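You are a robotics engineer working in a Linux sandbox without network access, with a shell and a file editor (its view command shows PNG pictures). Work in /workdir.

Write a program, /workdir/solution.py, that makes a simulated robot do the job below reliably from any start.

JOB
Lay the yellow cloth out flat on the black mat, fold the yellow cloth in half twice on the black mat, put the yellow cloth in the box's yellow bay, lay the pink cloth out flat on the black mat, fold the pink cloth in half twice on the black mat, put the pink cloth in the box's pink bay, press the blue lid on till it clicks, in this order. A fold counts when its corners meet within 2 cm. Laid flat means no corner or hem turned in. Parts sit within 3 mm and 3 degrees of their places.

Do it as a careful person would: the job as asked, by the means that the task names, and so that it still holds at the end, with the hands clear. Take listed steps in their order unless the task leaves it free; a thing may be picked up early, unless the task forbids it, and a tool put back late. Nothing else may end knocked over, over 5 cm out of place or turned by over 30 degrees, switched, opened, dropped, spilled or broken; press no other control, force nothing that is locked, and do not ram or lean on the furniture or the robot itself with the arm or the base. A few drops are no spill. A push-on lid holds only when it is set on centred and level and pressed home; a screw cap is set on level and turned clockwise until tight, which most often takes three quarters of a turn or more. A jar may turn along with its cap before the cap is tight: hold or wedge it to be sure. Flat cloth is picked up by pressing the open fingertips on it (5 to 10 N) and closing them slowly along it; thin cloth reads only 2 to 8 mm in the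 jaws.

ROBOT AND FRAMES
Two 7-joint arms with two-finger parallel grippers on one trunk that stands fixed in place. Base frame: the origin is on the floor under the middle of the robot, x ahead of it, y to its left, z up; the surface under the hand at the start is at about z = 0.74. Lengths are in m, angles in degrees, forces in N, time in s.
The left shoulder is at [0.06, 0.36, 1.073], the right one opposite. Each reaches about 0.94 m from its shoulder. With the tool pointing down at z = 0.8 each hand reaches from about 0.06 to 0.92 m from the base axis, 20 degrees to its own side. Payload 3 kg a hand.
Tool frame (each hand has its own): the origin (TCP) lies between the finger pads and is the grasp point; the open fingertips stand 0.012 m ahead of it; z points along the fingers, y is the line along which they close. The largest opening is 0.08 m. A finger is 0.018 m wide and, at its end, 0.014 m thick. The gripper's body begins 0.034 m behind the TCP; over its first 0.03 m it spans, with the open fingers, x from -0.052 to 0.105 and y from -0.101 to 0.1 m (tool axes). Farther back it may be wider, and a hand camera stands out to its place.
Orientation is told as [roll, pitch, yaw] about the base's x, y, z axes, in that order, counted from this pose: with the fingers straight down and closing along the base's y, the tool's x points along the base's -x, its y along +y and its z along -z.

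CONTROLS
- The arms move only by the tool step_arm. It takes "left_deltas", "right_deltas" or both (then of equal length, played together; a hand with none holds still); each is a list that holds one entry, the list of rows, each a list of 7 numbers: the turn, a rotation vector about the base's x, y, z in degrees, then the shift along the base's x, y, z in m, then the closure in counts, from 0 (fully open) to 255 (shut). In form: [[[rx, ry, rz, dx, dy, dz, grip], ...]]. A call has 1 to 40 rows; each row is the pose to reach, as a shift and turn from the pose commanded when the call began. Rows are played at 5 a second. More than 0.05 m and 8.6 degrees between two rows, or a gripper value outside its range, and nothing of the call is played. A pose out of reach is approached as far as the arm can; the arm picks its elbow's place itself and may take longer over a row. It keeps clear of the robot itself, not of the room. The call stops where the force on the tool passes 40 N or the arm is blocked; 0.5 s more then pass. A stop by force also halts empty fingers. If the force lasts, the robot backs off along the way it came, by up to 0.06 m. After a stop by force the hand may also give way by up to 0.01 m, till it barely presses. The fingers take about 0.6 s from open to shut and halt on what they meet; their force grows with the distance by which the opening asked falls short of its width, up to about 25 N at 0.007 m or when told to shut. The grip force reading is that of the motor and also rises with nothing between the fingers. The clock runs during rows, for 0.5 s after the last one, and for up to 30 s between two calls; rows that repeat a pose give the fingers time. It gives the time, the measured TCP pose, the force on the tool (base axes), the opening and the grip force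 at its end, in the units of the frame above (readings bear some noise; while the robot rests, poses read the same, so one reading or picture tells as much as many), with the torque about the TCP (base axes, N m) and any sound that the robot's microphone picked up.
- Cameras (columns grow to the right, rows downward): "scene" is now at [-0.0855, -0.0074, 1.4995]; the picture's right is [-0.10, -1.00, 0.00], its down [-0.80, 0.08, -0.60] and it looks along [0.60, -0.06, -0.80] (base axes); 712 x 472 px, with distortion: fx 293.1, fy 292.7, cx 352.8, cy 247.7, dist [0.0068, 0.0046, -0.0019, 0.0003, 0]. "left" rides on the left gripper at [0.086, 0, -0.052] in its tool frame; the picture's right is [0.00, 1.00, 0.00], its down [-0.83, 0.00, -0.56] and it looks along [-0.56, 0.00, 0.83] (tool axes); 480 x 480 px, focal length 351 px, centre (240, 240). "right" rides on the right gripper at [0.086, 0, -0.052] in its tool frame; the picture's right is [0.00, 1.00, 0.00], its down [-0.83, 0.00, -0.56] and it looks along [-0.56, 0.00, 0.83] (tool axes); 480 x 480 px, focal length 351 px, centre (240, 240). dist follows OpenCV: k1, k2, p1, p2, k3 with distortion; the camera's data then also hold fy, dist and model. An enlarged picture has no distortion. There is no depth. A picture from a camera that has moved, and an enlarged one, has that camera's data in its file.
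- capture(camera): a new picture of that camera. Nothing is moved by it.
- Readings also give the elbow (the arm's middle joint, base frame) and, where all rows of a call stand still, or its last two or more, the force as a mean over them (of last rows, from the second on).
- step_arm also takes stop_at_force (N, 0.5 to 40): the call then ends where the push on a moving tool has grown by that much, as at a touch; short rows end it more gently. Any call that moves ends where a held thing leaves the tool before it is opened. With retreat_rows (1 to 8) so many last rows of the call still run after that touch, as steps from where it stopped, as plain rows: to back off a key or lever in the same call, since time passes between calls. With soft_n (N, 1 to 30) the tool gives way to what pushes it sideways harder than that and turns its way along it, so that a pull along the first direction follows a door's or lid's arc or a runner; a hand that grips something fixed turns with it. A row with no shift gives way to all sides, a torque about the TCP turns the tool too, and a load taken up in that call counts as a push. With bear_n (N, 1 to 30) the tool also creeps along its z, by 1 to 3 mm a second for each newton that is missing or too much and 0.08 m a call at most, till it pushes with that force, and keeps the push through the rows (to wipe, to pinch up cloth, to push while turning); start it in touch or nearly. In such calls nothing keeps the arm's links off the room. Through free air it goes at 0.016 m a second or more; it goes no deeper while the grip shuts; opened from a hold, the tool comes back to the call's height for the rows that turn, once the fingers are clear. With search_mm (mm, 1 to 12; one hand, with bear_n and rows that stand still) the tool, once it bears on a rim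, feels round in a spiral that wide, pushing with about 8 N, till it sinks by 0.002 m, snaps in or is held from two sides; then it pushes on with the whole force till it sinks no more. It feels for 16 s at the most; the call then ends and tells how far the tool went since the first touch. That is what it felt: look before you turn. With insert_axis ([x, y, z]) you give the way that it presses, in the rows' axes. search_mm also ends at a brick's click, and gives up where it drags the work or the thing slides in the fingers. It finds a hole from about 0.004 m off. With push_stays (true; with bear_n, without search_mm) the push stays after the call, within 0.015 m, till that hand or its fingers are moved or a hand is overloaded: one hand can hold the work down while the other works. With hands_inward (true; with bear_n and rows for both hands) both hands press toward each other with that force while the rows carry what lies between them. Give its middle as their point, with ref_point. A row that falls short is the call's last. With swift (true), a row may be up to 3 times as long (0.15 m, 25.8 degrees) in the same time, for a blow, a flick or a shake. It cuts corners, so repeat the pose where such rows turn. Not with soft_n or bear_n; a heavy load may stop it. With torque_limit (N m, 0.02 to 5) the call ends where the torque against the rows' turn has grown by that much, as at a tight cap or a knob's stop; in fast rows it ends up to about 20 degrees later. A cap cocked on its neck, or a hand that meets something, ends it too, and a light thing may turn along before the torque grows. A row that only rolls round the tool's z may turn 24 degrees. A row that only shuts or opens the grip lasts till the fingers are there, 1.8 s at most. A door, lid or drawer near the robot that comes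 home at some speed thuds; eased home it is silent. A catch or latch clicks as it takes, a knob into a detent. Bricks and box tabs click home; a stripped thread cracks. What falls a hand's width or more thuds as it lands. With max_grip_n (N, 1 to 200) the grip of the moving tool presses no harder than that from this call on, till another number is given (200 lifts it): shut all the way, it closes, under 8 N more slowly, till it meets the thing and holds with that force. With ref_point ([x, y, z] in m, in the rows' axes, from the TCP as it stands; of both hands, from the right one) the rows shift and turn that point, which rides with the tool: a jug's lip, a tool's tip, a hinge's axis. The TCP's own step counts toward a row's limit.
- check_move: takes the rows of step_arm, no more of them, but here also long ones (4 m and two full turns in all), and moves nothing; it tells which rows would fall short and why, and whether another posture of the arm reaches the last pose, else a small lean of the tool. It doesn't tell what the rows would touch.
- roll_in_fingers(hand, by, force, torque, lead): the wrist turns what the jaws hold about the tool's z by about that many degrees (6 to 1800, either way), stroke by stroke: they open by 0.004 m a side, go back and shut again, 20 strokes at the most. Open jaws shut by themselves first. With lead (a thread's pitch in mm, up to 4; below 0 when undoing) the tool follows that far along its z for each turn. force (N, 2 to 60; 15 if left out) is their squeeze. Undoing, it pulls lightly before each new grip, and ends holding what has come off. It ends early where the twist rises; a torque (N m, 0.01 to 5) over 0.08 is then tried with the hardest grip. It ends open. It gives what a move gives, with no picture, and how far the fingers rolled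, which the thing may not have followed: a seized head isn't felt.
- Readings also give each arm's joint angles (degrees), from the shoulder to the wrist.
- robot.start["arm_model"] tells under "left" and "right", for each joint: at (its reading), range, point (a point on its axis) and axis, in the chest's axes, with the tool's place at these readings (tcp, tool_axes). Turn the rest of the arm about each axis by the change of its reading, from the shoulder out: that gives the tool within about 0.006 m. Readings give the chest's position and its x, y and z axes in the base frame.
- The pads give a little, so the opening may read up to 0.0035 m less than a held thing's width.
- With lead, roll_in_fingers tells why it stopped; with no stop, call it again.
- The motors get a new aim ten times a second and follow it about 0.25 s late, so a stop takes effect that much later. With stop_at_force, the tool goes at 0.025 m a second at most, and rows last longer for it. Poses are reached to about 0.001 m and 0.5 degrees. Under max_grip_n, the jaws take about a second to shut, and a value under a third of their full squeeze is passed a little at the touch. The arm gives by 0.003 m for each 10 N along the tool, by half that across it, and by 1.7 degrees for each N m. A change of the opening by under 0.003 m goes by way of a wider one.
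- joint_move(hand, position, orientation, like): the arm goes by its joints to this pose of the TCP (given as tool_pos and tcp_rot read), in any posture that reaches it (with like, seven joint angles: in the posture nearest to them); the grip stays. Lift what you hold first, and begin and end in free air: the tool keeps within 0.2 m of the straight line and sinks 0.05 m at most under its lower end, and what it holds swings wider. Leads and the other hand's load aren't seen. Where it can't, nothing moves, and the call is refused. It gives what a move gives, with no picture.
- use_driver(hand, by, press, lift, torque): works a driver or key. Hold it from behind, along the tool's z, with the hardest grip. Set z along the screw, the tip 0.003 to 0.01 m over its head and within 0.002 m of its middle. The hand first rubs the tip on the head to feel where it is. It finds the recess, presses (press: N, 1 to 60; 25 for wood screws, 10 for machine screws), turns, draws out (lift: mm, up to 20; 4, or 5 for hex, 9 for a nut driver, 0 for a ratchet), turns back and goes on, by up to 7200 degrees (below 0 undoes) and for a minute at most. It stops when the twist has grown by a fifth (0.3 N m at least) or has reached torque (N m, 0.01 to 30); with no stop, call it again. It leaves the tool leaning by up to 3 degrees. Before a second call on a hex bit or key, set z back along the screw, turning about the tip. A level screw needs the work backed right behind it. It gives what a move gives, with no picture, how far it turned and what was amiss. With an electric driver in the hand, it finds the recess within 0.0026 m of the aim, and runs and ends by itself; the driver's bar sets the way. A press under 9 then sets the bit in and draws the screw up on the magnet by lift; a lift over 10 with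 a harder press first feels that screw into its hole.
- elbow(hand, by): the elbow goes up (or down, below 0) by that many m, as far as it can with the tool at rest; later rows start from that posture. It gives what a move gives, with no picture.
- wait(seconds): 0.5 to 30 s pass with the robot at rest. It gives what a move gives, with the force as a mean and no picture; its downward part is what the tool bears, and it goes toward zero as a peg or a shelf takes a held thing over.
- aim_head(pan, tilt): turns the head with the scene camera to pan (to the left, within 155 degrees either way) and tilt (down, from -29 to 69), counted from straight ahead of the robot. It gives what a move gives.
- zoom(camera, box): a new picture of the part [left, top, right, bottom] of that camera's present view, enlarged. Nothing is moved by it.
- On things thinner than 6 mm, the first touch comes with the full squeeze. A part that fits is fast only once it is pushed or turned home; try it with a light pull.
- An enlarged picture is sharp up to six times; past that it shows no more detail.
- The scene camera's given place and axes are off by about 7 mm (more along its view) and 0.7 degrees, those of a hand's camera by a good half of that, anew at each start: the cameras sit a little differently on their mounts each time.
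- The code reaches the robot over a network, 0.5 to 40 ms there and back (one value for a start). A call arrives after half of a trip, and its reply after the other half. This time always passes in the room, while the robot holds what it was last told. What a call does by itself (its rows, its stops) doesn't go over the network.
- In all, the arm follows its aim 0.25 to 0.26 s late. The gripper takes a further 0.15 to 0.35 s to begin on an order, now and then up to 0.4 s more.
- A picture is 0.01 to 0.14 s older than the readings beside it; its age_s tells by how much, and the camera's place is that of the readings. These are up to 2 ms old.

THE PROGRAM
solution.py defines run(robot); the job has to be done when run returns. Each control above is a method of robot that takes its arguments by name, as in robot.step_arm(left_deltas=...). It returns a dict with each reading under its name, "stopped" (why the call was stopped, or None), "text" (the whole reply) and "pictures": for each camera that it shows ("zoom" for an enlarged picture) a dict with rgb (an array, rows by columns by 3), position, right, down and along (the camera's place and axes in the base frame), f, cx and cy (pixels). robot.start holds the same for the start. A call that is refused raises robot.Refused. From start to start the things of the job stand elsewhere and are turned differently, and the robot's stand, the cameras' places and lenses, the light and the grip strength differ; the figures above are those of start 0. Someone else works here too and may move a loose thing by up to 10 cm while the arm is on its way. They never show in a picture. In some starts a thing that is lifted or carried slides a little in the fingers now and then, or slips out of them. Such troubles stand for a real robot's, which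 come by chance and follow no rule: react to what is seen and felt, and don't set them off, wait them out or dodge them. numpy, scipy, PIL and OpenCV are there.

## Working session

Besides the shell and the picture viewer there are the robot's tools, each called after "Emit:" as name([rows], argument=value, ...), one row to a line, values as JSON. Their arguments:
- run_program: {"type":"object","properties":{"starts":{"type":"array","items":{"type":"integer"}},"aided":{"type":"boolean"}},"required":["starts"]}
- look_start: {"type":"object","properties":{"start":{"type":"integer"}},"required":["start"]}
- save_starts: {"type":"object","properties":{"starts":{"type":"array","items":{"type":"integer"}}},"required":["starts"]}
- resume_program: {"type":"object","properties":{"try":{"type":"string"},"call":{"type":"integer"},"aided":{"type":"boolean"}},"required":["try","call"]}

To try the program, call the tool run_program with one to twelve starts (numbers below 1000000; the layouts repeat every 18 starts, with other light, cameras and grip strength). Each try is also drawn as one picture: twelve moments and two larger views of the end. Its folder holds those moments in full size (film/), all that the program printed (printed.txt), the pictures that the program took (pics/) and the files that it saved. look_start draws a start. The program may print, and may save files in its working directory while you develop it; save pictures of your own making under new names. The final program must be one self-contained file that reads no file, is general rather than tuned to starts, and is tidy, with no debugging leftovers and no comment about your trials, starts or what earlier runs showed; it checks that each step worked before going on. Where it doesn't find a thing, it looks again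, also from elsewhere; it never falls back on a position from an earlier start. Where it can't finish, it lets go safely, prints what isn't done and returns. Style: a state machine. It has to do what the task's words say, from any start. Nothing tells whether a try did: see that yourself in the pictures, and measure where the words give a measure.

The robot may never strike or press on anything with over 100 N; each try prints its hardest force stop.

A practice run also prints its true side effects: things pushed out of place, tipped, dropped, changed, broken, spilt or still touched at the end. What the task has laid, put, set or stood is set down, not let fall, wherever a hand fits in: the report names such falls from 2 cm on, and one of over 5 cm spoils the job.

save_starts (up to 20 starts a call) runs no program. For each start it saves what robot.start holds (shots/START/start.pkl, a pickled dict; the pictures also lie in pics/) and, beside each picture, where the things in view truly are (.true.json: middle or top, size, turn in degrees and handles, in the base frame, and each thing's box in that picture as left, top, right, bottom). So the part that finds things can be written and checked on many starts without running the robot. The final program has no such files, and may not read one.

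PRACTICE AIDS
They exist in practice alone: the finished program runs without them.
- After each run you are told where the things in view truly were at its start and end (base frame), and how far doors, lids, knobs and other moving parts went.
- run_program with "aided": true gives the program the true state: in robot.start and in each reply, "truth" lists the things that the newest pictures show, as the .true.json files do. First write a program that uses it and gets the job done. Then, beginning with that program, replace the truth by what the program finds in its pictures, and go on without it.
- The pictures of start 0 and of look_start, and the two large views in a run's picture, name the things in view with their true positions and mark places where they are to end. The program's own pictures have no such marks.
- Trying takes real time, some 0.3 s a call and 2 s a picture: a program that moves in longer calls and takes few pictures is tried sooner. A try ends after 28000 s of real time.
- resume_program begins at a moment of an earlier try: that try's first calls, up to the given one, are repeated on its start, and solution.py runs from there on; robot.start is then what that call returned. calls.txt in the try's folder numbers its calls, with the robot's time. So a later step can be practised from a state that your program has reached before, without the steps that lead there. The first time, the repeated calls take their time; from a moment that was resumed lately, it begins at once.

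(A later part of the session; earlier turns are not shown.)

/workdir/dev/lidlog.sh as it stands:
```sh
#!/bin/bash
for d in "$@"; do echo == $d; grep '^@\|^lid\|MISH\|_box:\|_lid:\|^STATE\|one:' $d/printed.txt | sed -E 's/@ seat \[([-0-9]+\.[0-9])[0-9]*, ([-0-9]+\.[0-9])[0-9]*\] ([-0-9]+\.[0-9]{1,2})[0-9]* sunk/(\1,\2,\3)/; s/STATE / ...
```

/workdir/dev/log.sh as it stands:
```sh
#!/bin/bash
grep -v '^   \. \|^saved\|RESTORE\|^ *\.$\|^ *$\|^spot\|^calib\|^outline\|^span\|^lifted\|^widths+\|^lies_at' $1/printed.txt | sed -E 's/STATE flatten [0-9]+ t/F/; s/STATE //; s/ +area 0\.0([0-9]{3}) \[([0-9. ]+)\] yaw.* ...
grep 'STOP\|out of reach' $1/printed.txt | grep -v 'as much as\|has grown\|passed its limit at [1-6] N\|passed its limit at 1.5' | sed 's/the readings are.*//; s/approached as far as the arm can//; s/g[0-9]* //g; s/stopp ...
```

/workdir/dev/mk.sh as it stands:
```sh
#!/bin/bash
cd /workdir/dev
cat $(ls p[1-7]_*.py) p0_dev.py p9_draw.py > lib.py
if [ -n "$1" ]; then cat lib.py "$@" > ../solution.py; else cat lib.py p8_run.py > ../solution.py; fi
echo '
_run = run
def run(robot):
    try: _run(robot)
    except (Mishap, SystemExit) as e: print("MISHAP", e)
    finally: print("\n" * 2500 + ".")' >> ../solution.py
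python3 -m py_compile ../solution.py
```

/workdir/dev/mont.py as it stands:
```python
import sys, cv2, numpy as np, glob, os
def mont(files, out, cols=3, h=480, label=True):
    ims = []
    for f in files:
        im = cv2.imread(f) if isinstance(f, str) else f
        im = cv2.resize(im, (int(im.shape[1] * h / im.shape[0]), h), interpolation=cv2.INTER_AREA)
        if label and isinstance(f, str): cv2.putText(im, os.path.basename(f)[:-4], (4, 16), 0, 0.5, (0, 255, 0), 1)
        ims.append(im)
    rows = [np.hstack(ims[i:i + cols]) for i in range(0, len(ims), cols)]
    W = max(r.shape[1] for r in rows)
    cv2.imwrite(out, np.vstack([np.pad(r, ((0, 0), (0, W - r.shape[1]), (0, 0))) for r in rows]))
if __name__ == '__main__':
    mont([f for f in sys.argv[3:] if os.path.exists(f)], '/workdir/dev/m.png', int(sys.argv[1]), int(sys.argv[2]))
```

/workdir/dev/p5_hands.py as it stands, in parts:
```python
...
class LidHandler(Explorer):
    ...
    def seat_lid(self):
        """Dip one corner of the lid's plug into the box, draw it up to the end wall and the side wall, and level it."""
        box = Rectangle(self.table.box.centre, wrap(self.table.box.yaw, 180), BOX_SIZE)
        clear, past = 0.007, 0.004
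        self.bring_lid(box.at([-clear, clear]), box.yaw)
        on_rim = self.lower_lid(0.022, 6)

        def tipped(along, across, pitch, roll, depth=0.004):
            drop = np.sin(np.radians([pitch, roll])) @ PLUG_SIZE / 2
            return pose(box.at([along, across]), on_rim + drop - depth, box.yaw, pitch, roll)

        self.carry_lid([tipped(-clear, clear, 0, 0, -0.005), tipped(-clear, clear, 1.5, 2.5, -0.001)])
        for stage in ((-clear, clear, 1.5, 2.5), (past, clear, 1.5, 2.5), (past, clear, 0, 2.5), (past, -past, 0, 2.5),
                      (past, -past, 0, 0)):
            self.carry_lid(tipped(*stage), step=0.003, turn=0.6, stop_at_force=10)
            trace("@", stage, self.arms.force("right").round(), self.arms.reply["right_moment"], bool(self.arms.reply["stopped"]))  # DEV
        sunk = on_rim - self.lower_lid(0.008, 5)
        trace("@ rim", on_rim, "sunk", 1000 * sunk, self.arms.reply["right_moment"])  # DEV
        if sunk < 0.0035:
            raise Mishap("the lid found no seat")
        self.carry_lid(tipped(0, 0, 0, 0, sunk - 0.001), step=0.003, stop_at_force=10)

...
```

Emit:
run_program(starts=[2,4,0,5])

```text
start 2: the program ran to its end; ended at 58 s after 48 calls; force stops 0; side effects: none; picture: runs/118_start2/film.png
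truly, at the start (base frame, m): yellow cloth middle [0.376, 0.338, 0.764]; black mat top [0.495, 0.02, 0.742], turned -90.0 degrees; box's yellow bay top [0.417, -0.255, 0.744], turned -90.0 degrees; pink cloth middle [0.701, 0.33, 0.76]; box's pink bay top [0.592, -0.255, 0.744], turned -90.0 degrees; blue lid middle [0.597, -0.468, 0.757], turned -94.0 degrees; grey wipe box middle [0.505, -0.255, 0.76], turned -90.0 degrees
truly, at the end (base frame, m): yellow cloth middle [0.376, 0.338, 0.764]; black mat top [0.495, 0.02, 0.742], turned -90.0 degrees; box's yellow bay top [0.417, -0.257, 0.744], turned -90.0 degrees; pink cloth middle [0.701, 0.33, 0.76]; box's pink bay top [0.592, -0.257, 0.744], turned -90.0 degrees; blue lid middle [0.505, -0.257, 0.791], turned -90.0 degrees; folded work t-shirt middle [0.525, 0.678, 0.769], turned -89.0 degrees; yellow knob middle [0.515, -0.665, 0.749], turned -160.0 degrees; folded work t-shirt middle [0.521, 0.668, 0.749], turned -91.0 degrees; ring nut middle [0.44, -0.675, 0.744], turned -90.0 degrees; grey wipe box middle [0.505, -0.257, 0.76], turned -90.0 degrees; thumb nut middle [0.375, -0.71, 0.746], turned -90.0 degrees; blue knob middle [0.515, -0.717, 0.749], turned -110.0 degrees; ring nut middle [0.44, -0.722, 0.744], turned -90.0 degrees; ring nut middle [0.44, -0.769, 0.744], turned -90.0 degrees; red knob middle [0.515, -0.769, 0.749], turned -50.0 degrees





















































































































































































































































































































































































































































































































































































































































































































































































































































































































































































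












































































































































































































































































































































































































































































































































































































































































































































































































































































































































































































































































































































































































































































































































































































































































































































































































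.

start 4: the program ran to its end; ended at 59 s after 48 calls; force stops 0; side effects: none; picture: runs/118_start4/film.png
truly, at the start (base frame, m): yellow cloth middle [0.571, 0.36, 0.76]; black mat top [0.645, 0.07, 0.742], turned -90.0 degrees; box's yellow bay top [0.567, -0.205, 0.744], turned -90.0 degrees; pink cloth middle [0.795, 0.372, 0.757]; box's pink bay top [0.742, -0.205, 0.744], turned -90.0 degrees; blue lid middle [0.743, -0.412, 0.757], turned -85.0 degrees; grey wipe box middle [0.655, -0.205, 0.76], turned -90.0 degrees
truly, at the end (base frame, m): yellow cloth middle [0.571, 0.36, 0.76]; black mat top [0.645, 0.07, 0.742], turned -90.0 degrees; box's yellow bay top [0.568, -0.208, 0.744], turned -90.0 degrees; pink cloth middle [0.795, 0.372, 0.757]; box's pink bay top [0.743, -0.208, 0.744], turned -90.0 degrees; blue lid middle [0.656, -0.208, 0.791], turned -90.0 degrees; thumb nut middle [0.525, -0.66, 0.746], turned -90.0 degrees; ring nut middle [0.59, -0.625, 0.744], turned -90.0 degrees; ring nut middle [0.59, -0.672, 0.744], turned -90.0 degrees; yellow knob middle [0.665, -0.615, 0.749], turned -160.0 degrees; thumb nut middle [0.525, -0.72, 0.746], turned -90.0 degrees; ring nut middle [0.59, -0.719, 0.744], turned -90.0 degrees; blue knob middle [0.665, -0.667, 0.749], turned -110.0 degrees; folded work t-shirt middle [0.675, 0.728, 0.769], turned -89.0 degrees




















































































































































































































































































































































































































































































































































































































































































































































































































































































































































































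













































































































































































































































































































































































































































































































































































































































































































































































































































































































































































































































































































































































































































































































































































































































































































































































































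.

start 0: the program ran to its end; ended at 56 s after 47 calls; force stops 0; side effects: none; picture: runs/118_start0/film.png
truly, at the start (base frame, m): yellow cloth middle [0.38, 0.386, 0.761]; black mat top [0.445, 0.02, 0.742], turned -90.0 degrees; box's yellow bay top [0.367, -0.255, 0.744], turned -90.0 degrees; pink cloth middle [0.594, 0.35, 0.757]; box's pink bay top [0.542, -0.255, 0.744], turned -90.0 degrees; blue lid middle [0.491, -0.479, 0.757], turned -87.0 degrees; grey wipe box middle [0.455, -0.255, 0.76], turned -90.0 degrees; folded work t-shirt middle [0.475, 0.678, 0.769], turned -89.0 degrees; folded work t-shirt middle [0.471, 0.668, 0.749], turned -91.0 degrees
truly, at the end (base frame, m): yellow cloth middle [0.38, 0.386, 0.761]; black mat top [0.445, 0.02, 0.742], turned -90.0 degrees; box's yellow bay top [0.368, -0.255, 0.744], turned -91.0 degrees; pink cloth middle [0.594, 0.35, 0.757]; box's pink bay top [0.543, -0.256, 0.744], turned -91.0 degrees; blue lid middle [0.455, -0.255, 0.791], turned -91.0 degrees; folded work t-shirt middle [0.475, 0.678, 0.769], turned -89.0 degrees; yellow knob middle [0.465, -0.665, 0.749], turned -160.0 degrees; folded work t-shirt middle [0.471, 0.668, 0.749], turned -91.0 degrees; ring nut middle [0.39, -0.675, 0.744], turned -90.0 degrees; grey wipe box middle [0.455, -0.255, 0.76], turned -91.0 degrees; blue knob middle [0.465, -0.717, 0.749], turned -110.0 degrees; ring nut middle [0.39, -0.722, 0.744], turned -90.0 degrees; thumb nut middle [0.325, -0.71, 0.746], turned -90.0 degrees; dimmer board middle [0.565, -0.745, 0.764], turned -86.0 degrees; red knob middle [0.465, -0.769, 0.749], turned -50.0 degrees





















































































































































































































































































































































































































































































































































































































































































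












































































































































































































































































































































































































































































































































































































































































































































































































































































































































































































































































































































































































































































































































































































































































































































































































































































































































































































































































































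.

start 5: the program ran to its end; ended at 56 s after 47 calls; force stops 0; side effects: none; picture: runs/118_start5/film.png
truly, at the start (base frame, m): yellow cloth middle [0.465, 0.298, 0.761]; black mat top [0.545, 0.02, 0.742], turned -90.0 degrees; box's yellow bay top [0.467, -0.255, 0.744], turned -90.0 degrees; pink cloth middle [0.687, 0.281, 0.758]; box's pink bay top [0.642, -0.255, 0.744], turned -90.0 degrees; blue lid middle [0.563, -0.49, 0.757], turned 86.0 degrees; grey wipe box middle [0.555, -0.255, 0.76], turned -90.0 degrees
truly, at the end (base frame, m): yellow cloth middle [0.465, 0.298, 0.761]; black mat top [0.545, 0.02, 0.742], turned -90.0 degrees; box's yellow bay top [0.467, -0.254, 0.744], turned -91.0 degrees; pink cloth middle [0.687, 0.281, 0.758]; box's pink bay top [0.642, -0.257, 0.744], turned -91.0 degrees; blue lid middle [0.555, -0.255, 0.791], turned 89.0 degrees; folded work t-shirt middle [0.575, 0.678, 0.769], turned -89.0 degrees; ring nut middle [0.49, -0.675, 0.744], turned -90.0 degrees; folded work t-shirt middle [0.571, 0.668, 0.749], turned -91.0 degrees; yellow knob middle [0.565, -0.665, 0.749], turned -160.0 degrees; thumb nut middle [0.425, -0.71, 0.746], turned -90.0 degrees; grey wipe box middle [0.555, -0.255, 0.76], turned -91.0 degrees; ring nut middle [0.49, -0.722, 0.744], turned -90.0 degrees; blue knob middle [0.565, -0.717, 0.749], turned -110.0 degrees; thumb nut middle [0.425, -0.77, 0.746], turned -90.0 degrees; ring nut middle [0.49, -0.769, 0.744], turned -90.0 degrees









































































































































































































































































































































































































































































































































































































































































































































































































































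
























































































































































































































































































































































































































































































































































































































































































































































































































































































































































































































































































































































































































































































































































































































































































































































































































































































































































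.
```

```bash
cd /workdir/dev; ./lidlog.sh ../runs/118*
```

```text
== ../runs/118_start0
close_box 1 t 14;lid [0.492, -0.4788, 0.7529, -0.0, 0.0, 2.0573];@ (-0.007, 0.007, 1.5, 2.5) [1.0, 0.0, -2.0] [-0.01, -0.01, 0.0] False;@ (0.004, 0.007, 1.5, 2.5) [-3.0, -1.0, -2.0] [-0.03, -0.05, 0.01] Fal;@ (0.004, 0.007, 0, 2.5) [-4.0, 0.0, -1.0] [-0.01, -0.09, 0.01] False;@ (0.004, -0.004, 0, 2.5) [-1.0, 4.0, -1.0] [0.03, 0.04, 0.0] False;@ (0.004, -0.004, 0, 0) [-1.0, 4.0, -1.0] [-0.02, 0.03, -0.05] False;@ rim 0.805 sunk 5.7 [0.04, 0.03, 0.0];@ press 15.0 [-0.1, -3.0, 13.3] 0.7978 snap;check_lid 1 t 53;lid [0.4556, -0.2553, 0.7856, -0.0, 0.0, -1.097];lid off [0.0008, -0.0004] -0.5493;Done: both cloths are folded and boxed, the lid is on.;
== ../runs/118_start2
close_box 1 t 13;lid [0.5979, -0.4681, 0.7485, 0.0, 0.0, -3.6752];@ (-0.007, 0.007, 1.5, 2.5) [1.0, 1.0, -2.0] [-0.01, -0.01, 0.0] False;@ (0.004, 0.007, 1.5, 2.5) [-1.0, -1.0, -2.0] [0.01, 0.0, -0.08] False;@ (0.004, 0.007, 0, 2.5) [-2.0, 1.0, -3.0] [0.0, 0.13, 0.06] False;@ (0.004, -0.004, 0, 2.5) [0.0, 4.0, -1.0] [0.07, 0.05, -0.04] False;@ (0.004, -0.004, 0, 0) [1.0, 3.0, -1.0] [-0.02, 0.0, 0.01] False;@ rim 0.8048 sunk 5.5 [-0.03, 0.02, 0.04];@ press 15.0 [-1.4, -3.1, 14.0] 0.7989 ;@ press 30 [-4.2, -7.7, 27.3] 0.798 snap;check_lid 1 t 55;lid [0.5049, -0.2575, 0.781, -0.0, 0.0, 0.6408];lid off [-0.0002, -0.0025] 0.2331;Done: both cloths are folded and boxed, the lid is on.;
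== ../runs/118_start4
close_box 1 t 14;lid [0.7442, -0.413, 0.75, -0.0, 0.0, 5.0887];@ (-0.007, 0.007, 1.5, 2.5) [0.0, 1.0, -2.0] [0.0, 0.03, -0.01] False;@ (0.004, 0.007, 1.5, 2.5) [-4.0, -0.0, -1.0] [-0.02, 0.0, 0.03] False;@ (0.004, 0.007, 0, 2.5) [-5.0, 0.0, -1.0] [0.01, -0.06, -0.03] False;@ (0.004, -0.004, 0, 2.5) [-0.0, 3.0, -1.0] [0.11, -0.08, 0.03] False;@ (0.004, -0.004, 0, 0) [-0.0, 3.0, -0.0] [0.05, -0.02, -0.05] False;@ rim 0.8055 sunk 5.9 [-0.02, 0.06, -0.01];@ press 15.0 [-1.1, -3.2, 13.9] 0.7994 ;@ press 30 [-7.6, -5.8, 29.4] 0.7982 snap;check_lid 1 t 55;lid [0.6562, -0.2094, 0.7823, -0.0, 0.0, 0.1011];lid off [0.001, -0.0036] -0.0823;Done: both cloths are folded and boxed, the lid is on.;
== ../runs/118_start5
close_box 1 t 13;lid [0.5643, -0.4898, 0.753, 0.0, 0.0, -4.7842];@ (-0.007, 0.007, 1.5, 2.5) [-1.0, 1.0, -2.0] [-0.04, -0.01, -0.02] Fa;@ (0.004, 0.007, 1.5, 2.5) [-3.0, 0.0, -3.0] [-0.03, -0.06, -0.01] Fal;@ (0.004, 0.007, 0, 2.5) [-4.0, 0.0, 3.0] [-0.2, 0.53, 0.07] False;@ (0.004, -0.004, 0, 2.5) [-1.0, 2.0, -2.0] [0.02, 0.0, 0.26] False;@ (0.004, -0.004, 0, 0) [0.0, 3.0, -1.0] [0.03, -0.16, 0.02] False;@ rim 0.8051 sunk 5.7 [0.02, -0.09, 0.01];@ press 15.0 [-1.7, -5.0, 13.4] 0.7982 snap;check_lid 1 t 52;lid [0.5548, -0.2549, 0.7848, 0.0, 0.0, -1.3735];lid off [-0.0004, -0.0012] -0.7946;Done: both cloths are folded and boxed, the lid is on.;
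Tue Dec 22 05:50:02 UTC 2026
```

```bash
cd /workdir/dev; sed -i 's/self.carry_lid(tipped(0, 0, 0, 0, sunk - 0.001), step=0.003, stop_at_force=10)/self.carry_lid(tipped(-0.001, 0.001, 0, 0, sunk - 0.001), step=0.003, stop_at_force=10)/' p5_hands.py; ./mk.sh; mkdir -p old/v7; cp p*.py old/v7
```

```text
(no output)
```

Emit:
run_program(starts=[100,101])

```text
start 100: the program ran to its end; ended at 1166 s after 918 calls; force stops 3, the hardest at 40 N; side effects: none; picture: runs/119_start100/film.png
truly, at the start (base frame, m): yellow cloth middle [0.529, 0.385, 0.759]; black mat top [0.595, 0.07, 0.742], turned -90.0 degrees; box's yellow bay top [0.517, -0.205, 0.744], turned -90.0 degrees; pink cloth middle [0.751, 0.375, 0.76]; box's pink bay top [0.692, -0.205, 0.744], turned -90.0 degrees; blue lid middle [0.622, -0.458, 0.757], turned -103.0 degrees; grey wipe box middle [0.605, -0.205, 0.76], turned -90.0 degrees
truly, at the end (base frame, m): yellow cloth middle [0.521, -0.201, 0.749]; black mat top [0.595, 0.07, 0.742], turned -90.0 degrees; box's yellow bay top [0.518, -0.207, 0.744], turned -90.0 degrees; pink cloth middle [0.694, -0.198, 0.75]; box's pink bay top [0.693, -0.207, 0.744], turned -90.0 degrees; blue lid middle [0.606, -0.207, 0.791], turned -90.0 degrees; ring nut middle [0.54, -0.625, 0.744], turned -90.0 degrees; thumb nut middle [0.475, -0.66, 0.746], turned -90.0 degrees; yellow knob middle [0.615, -0.615, 0.749], turned -160.0 degrees; ring nut middle [0.54, -0.672, 0.744], turned -90.0 degrees; thumb nut middle [0.475, -0.72, 0.746], turned -90.0 degrees; blue knob middle [0.615, -0.667, 0.749], turned -110.0 degrees; folded work t-shirt middle [0.625, 0.728, 0.769], turned -89.0 degrees; ring nut middle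 [0.54, -0.719, 0.744], turned -90.0 degrees; folded work t-shirt middle [0.621, 0.718, 0.749], turned -91.0 degrees; red knob middle [0.615, -0.719, 0.749], turned -50.0 degrees













































































































































































































































































































































































































































































































































































































































































































































































































































































































































































































































































































































































































































































































































































































































































































































































































































































































































































































































































































































































































































































































































































































































































































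




















































































































































































































































































.

start 101: the program ran to its end; ended at 1302 s after 1164 calls; force stops 0; side effects: none; picture: runs/119_start101/film.png
truly, at the start (base frame, m): yellow cloth middle [0.527, 0.451, 0.759]; black mat top [0.645, 0.12, 0.742], turned -90.0 degrees; box's yellow bay top [0.567, -0.155, 0.744], turned -90.0 degrees; pink cloth middle [0.72, 0.447, 0.756]; box's pink bay top [0.742, -0.155, 0.744], turned -90.0 degrees; blue lid middle [0.665, -0.369, 0.757], turned -84.0 degrees; grey wipe box middle [0.655, -0.155, 0.76], turned -90.0 degrees
truly, at the end (base frame, m): yellow cloth middle [0.612, 0.101, 0.744]; black mat top [0.645, 0.12, 0.742], turned -90.0 degrees; box's yellow bay top [0.567, -0.155, 0.744], turned -90.0 degrees; pink cloth middle [0.72, 0.447, 0.756]; box's pink bay top [0.742, -0.155, 0.744], turned -90.0 degrees; blue lid middle [0.665, -0.369, 0.757], turned -84.0 degrees; grey wipe box middle [0.655, -0.155, 0.76], turned -90.0 degrees
















































































































































































































































































































































































































































































































































































































































































































































































































































































































































































































































































































































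

















































































































































































































































































































































































































































































































































































































































































































































































































































































































































































































































































































































































































































































































































































































































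.
```

```bash
cd /workdir/dev; for d in ../runs/119*; do ./log.sh $d; done
```

```text
survey 1 t 0;begin_cloth 1 t 14;F 21; drag 2;w [64];F 52;a233; spread 3;w [31, 65];F 84;a242; pluck 4;w [24];F 112;a236; spread 5;w [79, 22];F 145;a316; spread 6;w [29, 27];F 178;a468; spread 7;w [26, 01];w [23];F 220;a465; spread 8;w [26, 33];F 250;a525; slide 9;F 266;a625; f? 112 [0.2477, 0.2494, 0.2466, 0.2507] 118 [0.96, 0.94, 0.93, 0.93;ear stroke [0.7408, 0.1949] 71; stroke 10;F 282;a617; f? 38 [0.2512, 0.2468, 0.2414, 0.2473] 174 [0.97, 0.93, 0.87, 0.94]; slide 11;F 297;a635; f? 34 [0.2525, 0.2471, 0.2485, 0.2517] 74 [0.95, 0.94, 0.94, 0.95]; slide 12;F 315;a641; f? 27 [0.2531, 0.2511, 0.2505, 0.2522] 64 [0.96, 0.95, 0.96, 0.96]; flat 13;fold_once 1 t 318;w [27, 27];check_strip 1 t 344;a318;fold_again 1 t 347;scooped 107;check_packet 1 t 368;a193;F 370; drag 15;w [];w [09];flatten: a pinch came up empty;F 399;a194; drag 16;w [35];F 429;a156; drag 17;w [28];F 458;a337; spread 18;w [23, 12];F 490;a304; spread 19;w [31, 26];F 522;a486; spread 20;w [76, 27];F 550;a500; slide 21;F 566;a540; slide 22;F 582;a575; f? 228 [0.2263, 0.2335, 0.2535, 0.2516] 159 [0.61, 0.94, 0.96, 0.95; slide 23;F 597;a597; f? 162 [0.2248, 0.2337, 0.2539, 0.2525] 268 [2, 0.95, 0.97, 0.93]; spread 24;w [25, 26];F 627;a545; slide 25;F 644;a637; f? 5 [0.2503, 0.2503, 0.2516, 0.2523] 24 [0.94, 0.95, 0.96, 0.95]; flat 26;fold_once 2 t 647;w [26, 27];check_strip 2 t 672;a313;fold_again 2 t 676;scooped 89;check_packet 2 t 696;a162;stow 1 t 697;scooped 98;check_bay 1 t 727;bay 0.9907 [np.float64(-13060104464735572)];begin_cloth 1 t 733;F 739; drag 32;w [9];F 767;a271; spread 33;w [29, 25];F 798;a279; spread 34;w [, 25];w [];flatten: a pinch came up empty;F 828;a256; spread 35;w [26, 39];F 861;a219; spread 36;w [108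, 34];F 894;a238; spread 37;w [2, 31];F 930;a411; spread 38;w [23, 111];F 966;a529; slide 39;F 985;a638; f? 71 [0.2458, 0.2512, 0.253, 0.2473] 59 [0.93, 0.94, 0.96, 0.91];ear stroke [0.7117, 0.2011] 69; stroke 40;ear splay [0.7117, 0.2011] 69; splay 40;F 1008;a634; f? 55 [0.2483, 0.2505, 0.2535, 0.2481] 64 [0.96, 0.96, 0.96, 0.91]; flat 41;fold_once 1 t 1011;w [28, 26];check_strip 1 t 1037;a313;fold_again 1 t 1040;scooped 3;fold_again: the strip's lower layer was not taken along;check_strip 2 t 1059;a313;fold_again 2 t 1061;scooped 1;check_packet 1 t 1085;a164;stow 1 t 1086;scooped 72;check_bay 1 t 1117;bay 0.9485 [np.float64(-12003202684295333)];close_box 1 t 1122;lid [0.6222, -0.4586, 0.7488, -, -, -13.4143];@ (-7, 7, 1.5, 2.5) [, -1.0, -2.0] [, -2, -1] False;@ (4, 7, 1.5, 2.5) [-4.0, -1.0, -2.0] [-3, 4, -7] False;@ (4, 7, 0, 2.5) [-4.0, , -1.0] [-2, -9, 4] False;@ (4, -4, 0, 2.5) [-3.0, 2.0, -1.0] [2, -0.1, 1] False;@ (4, -4, 0, 0) [, 4.0, -1.0] [-2, 2, -5] False;@ rim 0.8055 sunk 5.5 [6, , -6];@ press 15.0 [-2.5, -2.9, 13.3] 0.7995 ;@ press 30 [-5.9, -6.1, 27.0] 0.7985 snap;check_lid 1 t 1162;lid [0.6051, -0.2072, 0.7816, -, , 0.1247];lid off [04, -24] 289;Done: both cloths are folded and boxed, the lid is on.;

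   . t=474.6 r802 L [0.706, 0.15, 0.756] [0, 0, -138] F[0, 0, 4] w0.0075 e[0.36, 0.33, 1.21] R [0.502, -0.04, 0.755] [0, 0, 42] F[0, 1, 0] w0.0171 e[0.24, -0.19, 1.29] {'bear_n': 5, 'max_grip_n': 9} STOP: row 1 (right hand):  at 4
   . t=874.2 r1528 L [0.537, 0.191, 0.754] [0, 0, -73] F[-1, -1, -1] w0.0501 e[0.3, 0.35, 1.3] R [0.602, -0.05, 0.757] [0, 0, 107] F[0, 0, 2] w0.0269 e[0.27, -0.18, 1.25] {'bear_n': 5, 'max_grip_n': 9} STOP: row 1 (left hand):  at
   . t=876.6 r1533 L [0.537, 0.191, 0.755] [0, 0, -73] F[0, -1, 1] w0.0184 e[0.3, 0.35, 1.3] R [0.602, -0.051, 0.757] [0, 0, 107] F[1, -1, 2] w0.0051 e[0.27, -0.18, 1.25] {'bear_n': 5, 'max_grip_n': 9} STOP: row 1 (left hand):  at
   . t=1103.4 r1900 L [0.449, 0.484, 1.073] [0, 0, 0] F[0, 0, 1] w0.0801 e[0.0, 0.36, 1.4] R [0.583, 0.08, 0.757] [4, 0, 48] F[0, 0, 2] w0.0123 e[0.25, -0.13, 1.21] {'bear_n': 6, 'max_grip_n': 200} STOP: row 8 (right hand): the he
survey 1 t 0;begin_cloth 1 t 14;F 21; drag 2;w [01];w [21];F 57;a173; pluck 3;w [77];F 87;a166; drag 4;w [38];F 116;a222; spread 5;w [69, 25];F 152;a212; spread 6;w [39, 29];F 185;a245; spread 7;w [35, 18];F 218;a362; spread 8;w [, 29];w [28];F 259;a464; spread 9;w [26, 25];F 292;a547; slide 10;F 308;a647; f? 133 [0.2524, 0.252, 0.2544, 0.2385] 158 [0.93, 0.97, 1, 0.95];ear stroke [0.5181, -84] 147; stroke 11;ear splay [0.5181, -84] 147; splay 11;F 326;a646; f? 114 [0.2525, 0.252, 0.2544, 0.2408] 143 [0.96, 0.96, 2, 0.95];ear sweep [0.518, -79] 12; sweep 12;F 345;a639; f? 127 [0.2545, 0.2475, 0.2538, 0.2394] 21 [0.95, 0.94, 4, 0.96];ear cross-stroke [0.4865, -395] 108; cross-stroke 13; slide 13;F 360;a647; f? 128 [0.2561, 0.2524, 0.2546, 0.2418] 87 [0.94, 0.97, 3, 0.95]; slide 14;F 376;a642; f? 121 [0.256, 0.2525, 0.2534, 0.2417] 1 [0.94, 0.97, 4, 0.94]; spread 15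;w [29, 27];F 405;a519; slide 16;F 422;a493; spread 17;w [11, 01];w [28];F 461;a545; slide 18;F 476;a616; f? 116 [0.251, 0.2472, 0.2507, 0.2413] 162 [0.93, 0.97, 1, 0.96]; slide 19;F 491;a640; f? 115 [0.2529, 0.2515, 0.254, 0.2417] 121 [0.94, 0.97, 3, 0.95];ear stroke [0.5227, -94] 64; stroke 20;F 506;a647; f? 62 [0.2532, 0.2515, 0.2545, 0.2474] 82 [0.94, 0.97, 0.62, 0.94]; flat 21;fold_once 1 t 508;w [26, 26];check_strip 1 t 532;a321;fold_again 1 t 536;scooped 41;fold_again: the strip's lower layer was not taken along;check_strip 2 t 553;a322;F 555; spread 23;w [26, 29];F 585;a342; spread 24;w [28, 01];w [25];F 625;a327; spread 25;w [34, 28];F 656;a493; slide 26;F 673;a515; slide 27;F 690;a610; f? 133 [0.2551, 0.2522, 0.2399, 0.2166] 134 [0.96, 0.95, 0.24, 6]; slide 28;F 705;a648; f? 146 [0.2571, 0.2522, 0.2497, 0.2385] 47 [0.97, 0.95, 0.93, 2];ear stroke [0.7831, -6] 86; stroke 29;ear splay [0.7831, -6] 86; splay 29;ear sweep [0.7831, -6] 86; sweep 29;ear cross-stroke [0.7831, -6] 86; cross-stroke 29; spread 29;w [3, 26];F 734;a557; f? 115 [0.2431, 0.2251, 0.2501, 0.214] 17 [0.97, 0.62, 0.44, 7]; slide 30;F 749;a655; f? 144 [0.2426, 0.2501, 0.2547, 0.2534] 91 [0.97, 0.95, 0.96, 1];ear stroke [0.7725, -155] 97; stroke 31;ear splay [0.7725, -155] 97; splay 31;F 765;a654; f? 13 [0.2444, 0.2504, 0.255, 0.2519] 71 [0.97, 0.95, 0.94, 2];ear sweep [0.7709, -162] 101; sweep 32;F 782;a642; f? 149 [0.2393, 0.2451, 0.2537, 0.2498] 59 [0.95, 0.93, 0.95, 2];ear cross-stroke [0.7865, -283] 117; cross-stroke 33; slide 33;F 797;a653; f? 93 [0.2451, 0.2527, 0.2552, 0.2543] 47 [0.96, 0.95, 0.95, 0.26]; slide 34;F 814;a654; f? 85 [0.2449, 0.2522, 0.2576, 0.2542] 27 [0.96, 0.96, 0.95, 0.22]; spread 35;w [27, 26];F 842;a565; f? 95 [0.2439, 0.2309, 0.2542, 0.2123] 1 [0.96, 0.74, 2, 0.18]; slide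 36;F 858;a639; f? 133 [0.2429, 0.2466, 0.255, 0.2516] 46 [0.96, 0.94, 0.93, 3];ear stroke [0.7848, -69] 9; stroke 37;ear splay [0.7848, -69] 9; splay 37;ear sweep [0.7848, -69] 9; sweep 37;ear cross-stroke [0.7848, -69] 9; cross-stroke 37; slide 37;F 874;a655; f? 122 [0.2436, 0.254, 0.2568, 0.2563] 103 [0.96, 0.97, 0.96, 6]; slide 38;F 890;a655; f? 112 [0.2446, 0.2537, 0.2559, 0.2555] 73 [0.96, 0.97, 0.97, 0.1]; spread 39;w [25, 26];F 918;a566; f? 101 [0.2465, 0.2239, 0.2591, 0.2183] 9 [0.97, 0.44, 0.22, 0.2]; slide 40;F 933;a651; f? 143 [0.2425, 0.2482, 0.255, 0.2569] 103 [0.97, 0.94, 0.97, 1];ear stroke [0.7665, -131] 97; stroke 41;ear splay [0.7665, -131] 97; splay 41;F 954;a653; f? 135 [0.2433, 0.2486, 0.2558, 0.2542] 113 [0.97, 0.95, 0.96, 2];ear sweep [0.767, -132] 114; sweep 42;F 970;a645; f? 128 [0.2429, 0.2475, 0.2546, 0.2546] 67 [0.96, 0.95, 0.96, 5];ear cross-stroke [0.7745, -229] 85; cross-stroke 43; slide 43;F 985;a658; f? 87 [0.2472, 0.2541, 0.2572, 0.2572] 41 [0.96, 0.97, 0.97, 0.4]; slide 44;F 1000;a657; f? 81 [0.247, 0.2533, 0.2583, 0.2561] 5 [0.96, 0.97, 0.97, 0.48]; spread 45;w [27, 28];F 1028;a559; f? 92 [0.2455, 0.2274, 0.2612, 0.2143] 52 [0.97, 0.61, 1, 0.26]; slide 46;F 1045;a648; f? 108 [0.2459, 0.2468, 0.2558, 0.2563] 67 [0.97, 0.92, 0.98, 9];ear stroke [0.7791, -52] 75; stroke 47;ear splay [0.7791, -52] 75; splay 47;F 1066;a649; f? 135 [0.2417, 0.246, 0.2555, 0.2536] 108 [0.97, 0.93, 0.96, 2];ear sweep [0.7803, -44] 99; sweep 48;ear cross-stroke [0.7803, -44] 99; cross-stroke 48; slide 48;F 1082;a657; f? 106 [0.2447, 0.2537, 0.2561, 0.2552] 89 [0.96, 0.97, 0.96, 0.16]; slide 49;F 1098;a657; f? 95 [0.2461, 0.2541, 0.2557, 0.2564] 73 [0.97, 0.96, 0.97, 0.24]; spread 50;w [27, 24];F 1125;a572; f? 108 [0.245, 0.2292, 0.2583, 0.2186] 65 [0.94, 0.55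, 0.21, 0.2]; slide 51;F 1141;a637; f? 143 [0.2397, 0.246, 0.2561, 0.2547] 97 [0.96, 0.95, 0.96, 2];ear stroke [0.7831, -62] 78; stroke 52;ear splay [0.7831, -62] 78; splay 52;ear sweep [0.7831, -62] 78; sweep 52;ear cross-stroke [0.7831, -62] 78; cross-stroke 52; slide 52;F 1155;a655; f? 113 [0.244, 0.253, 0.2574, 0.2561] 1 [0.96, 0.96, 0.96, 0.1]; slide 53;F 1171;a656; f? 105 [0.2443, 0.2535, 0.2575, 0.2558] 99 [0.97, 0.96, 0.97, 0.15]; spread 54;w [26, 28];F 1198;a560; f? 95 [0.2467, 0.2231, 0.2612, 0.2147] 51 

   . t=545.6 r969 L [0.45, 0.482, 1.08] [0, 0, 0] F[-2, 0, 1] w0.0799 e[-0.0, 0.37, 1.39] R [0.722, 0.054, 0.757] [3, 0, 50] F[1, 0, 1] w0.0118 e[0.35, -0.2, 1.09] {'bear_n': 6, 'max_grip_n': 200} STOP: row 6 (right hand): the hel
   . t=1278.2 r2144 L [0.503, 0.225, 0.861] [10, 2, -78] F[0, -1, 1] w0.0797 e[0.24, 0.23, 1.31] R [0.505, -0.006, 0.864] [-9, 3, 77] F[0, 0, 1] w0.0798 e[0.22, -0.26, 1.34] {'swift': True}  left hand out of reach, : row 1 (row 1:
flatten: a pose was out of reach
   . t=1280.3 r2146 L [0.503, 0.225, 0.862] [10, 2, -78] F[1, 0, 1] w0.0797 e[0.24, 0.23, 1.31] R [0.519, -0.007, 0.896] [-4, 5, 64] F[0, 0, 1] w0.0798 e[0.22, -0.27, 1.34] {'swift': True}  left hand out of reach, : row 1 (row 1: 
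flatten: a pose was out of reach
   . t=1282.5 r2148 L [0.503, 0.226, 0.862] [11, 2, -78] F[0, -1, 0] w0.0797 e[0.24, 0.23, 1.32] R [0.531, -0.006, 0.92] [1, 7, 54] F[0, 0, 0] w0.0798 e[0.23, -0.27, 1.34] {'swift': True}  left hand out of reach, : row 1 (row 1: j
```

```bash
cd /workdir/dev; rm -f m.png; d=../runs/119_start100; python3 mont.py 4 380 $(ls -tr $d/*.jpg | grep 'flat\|strip\|packet\|corner\|bay\|own')
```

```text
(no output)
```

View /workdir/dev/m.png

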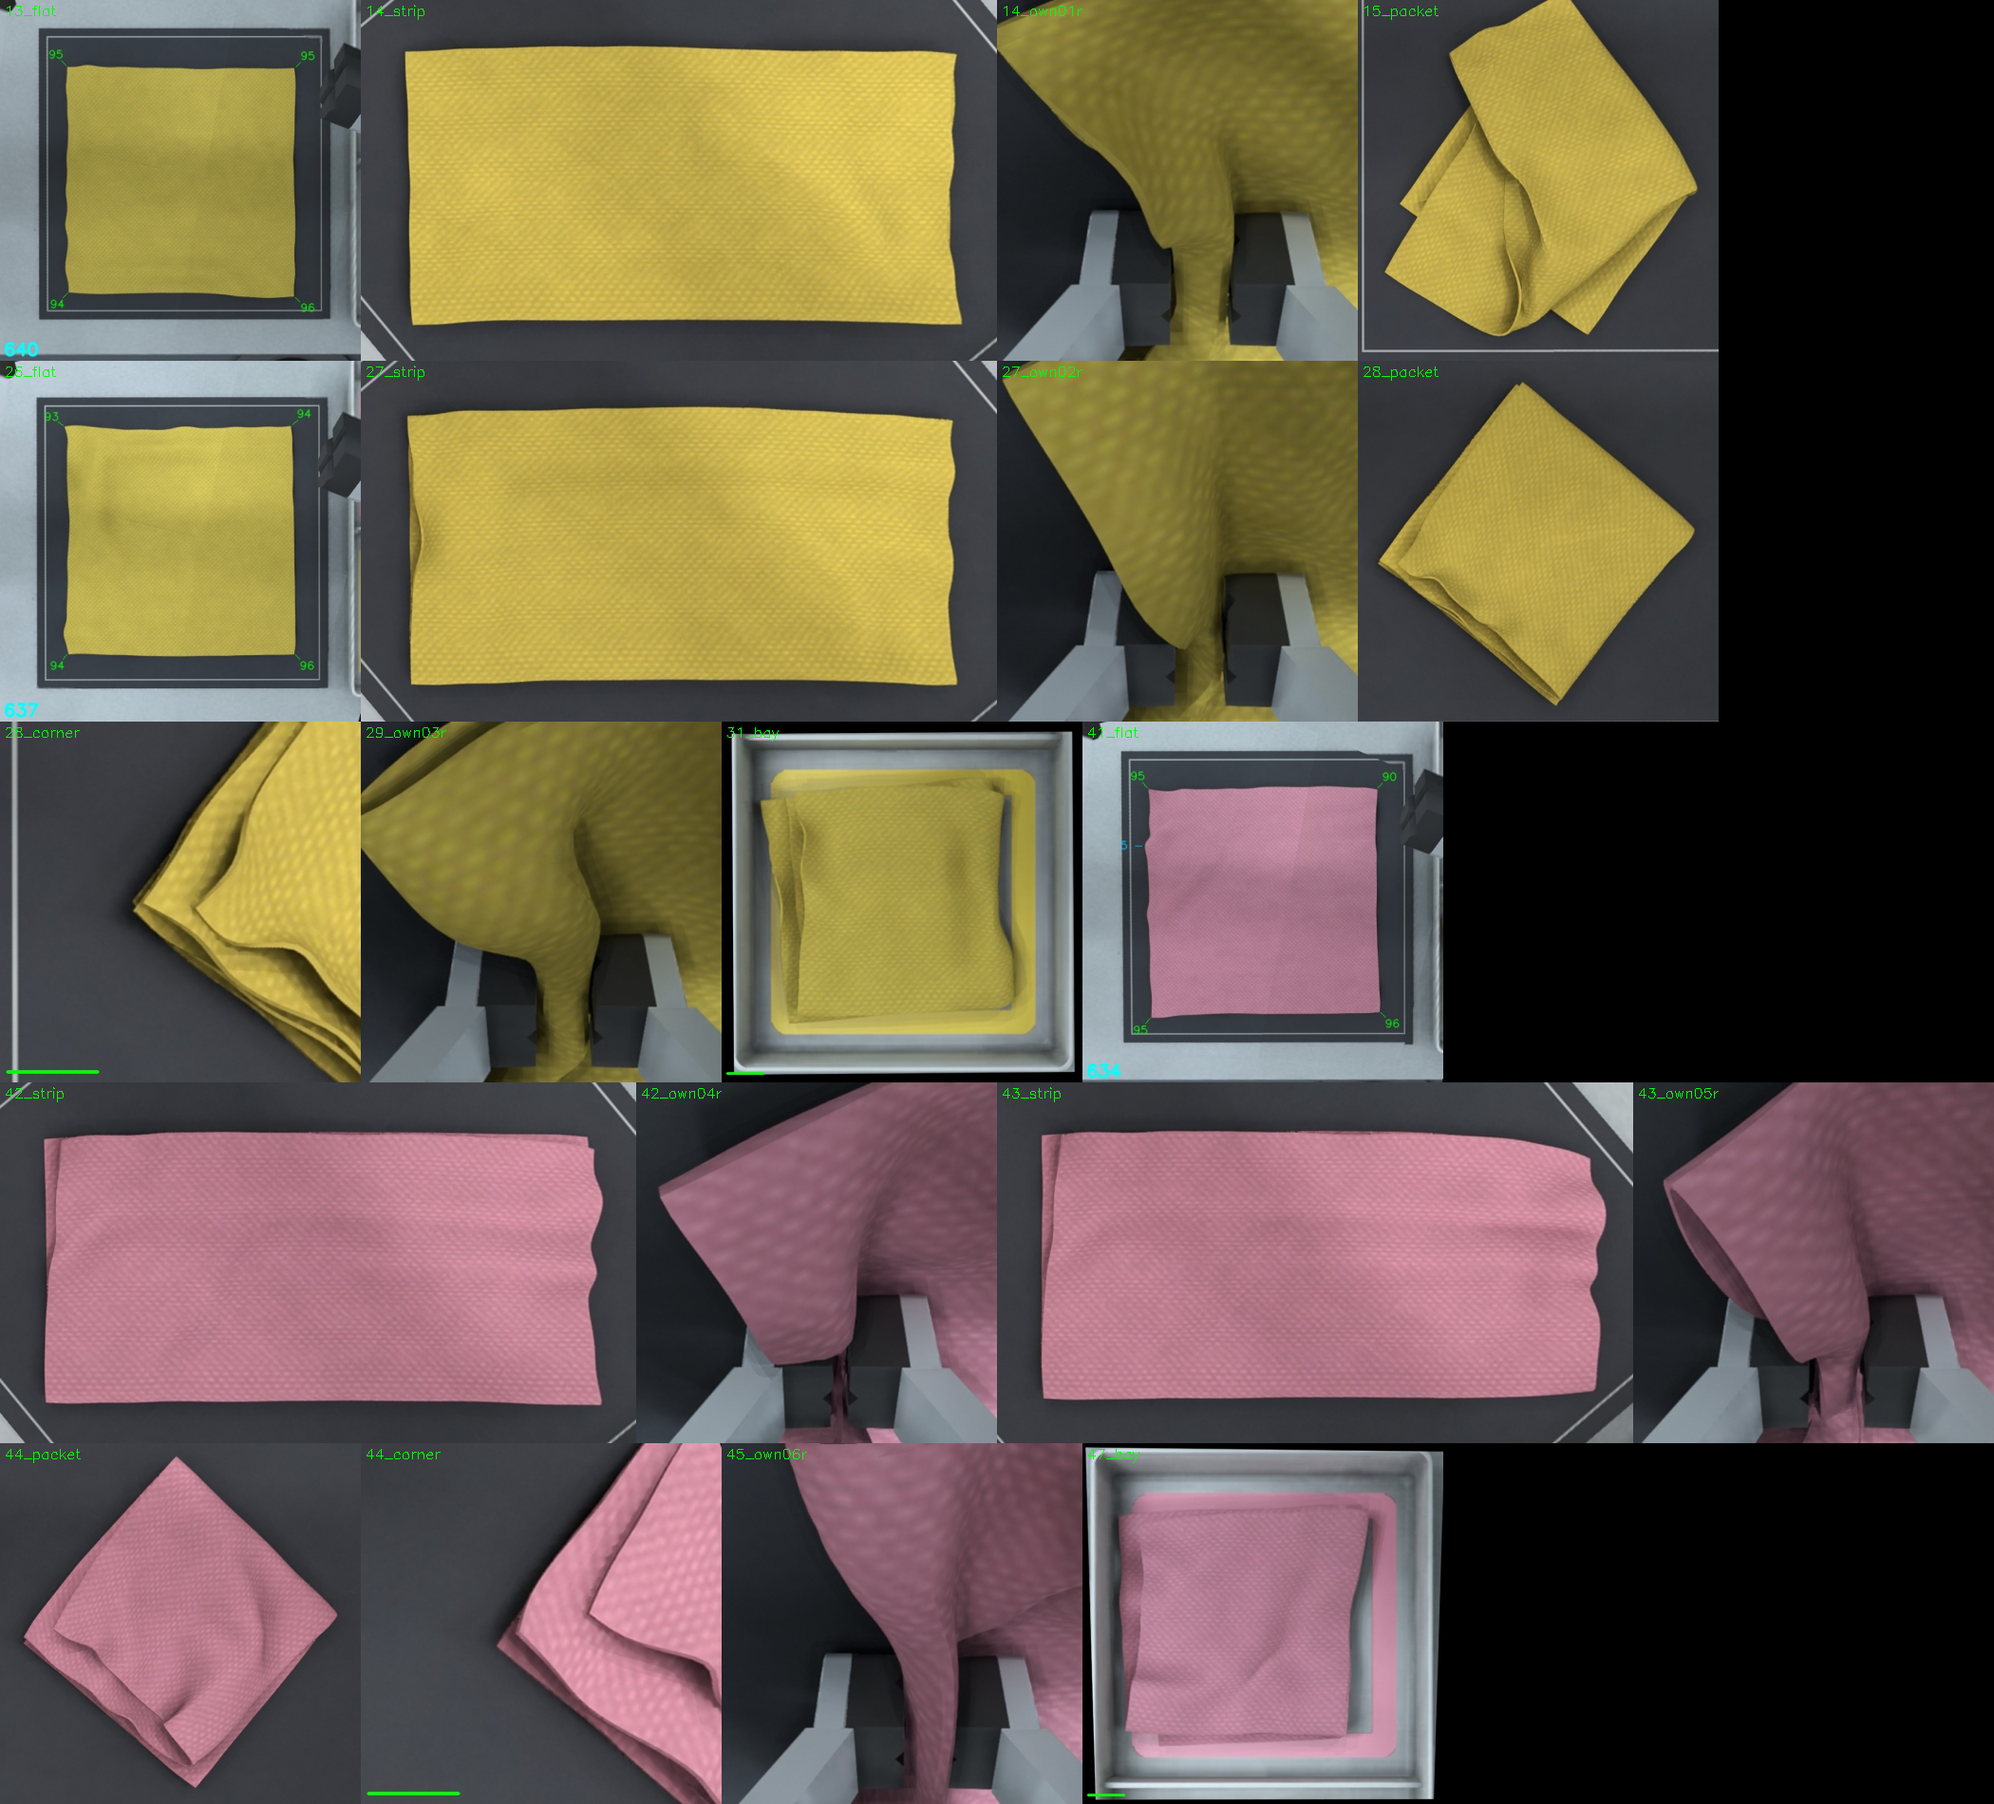

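```bash
cd /workdir/dev; rm -f m.png; d=../runs/119_start101; python3 mont.py 6 330 $(ls -tr $d/*.jpg | sed -n '8,50p')
```

```text
(no output)
```

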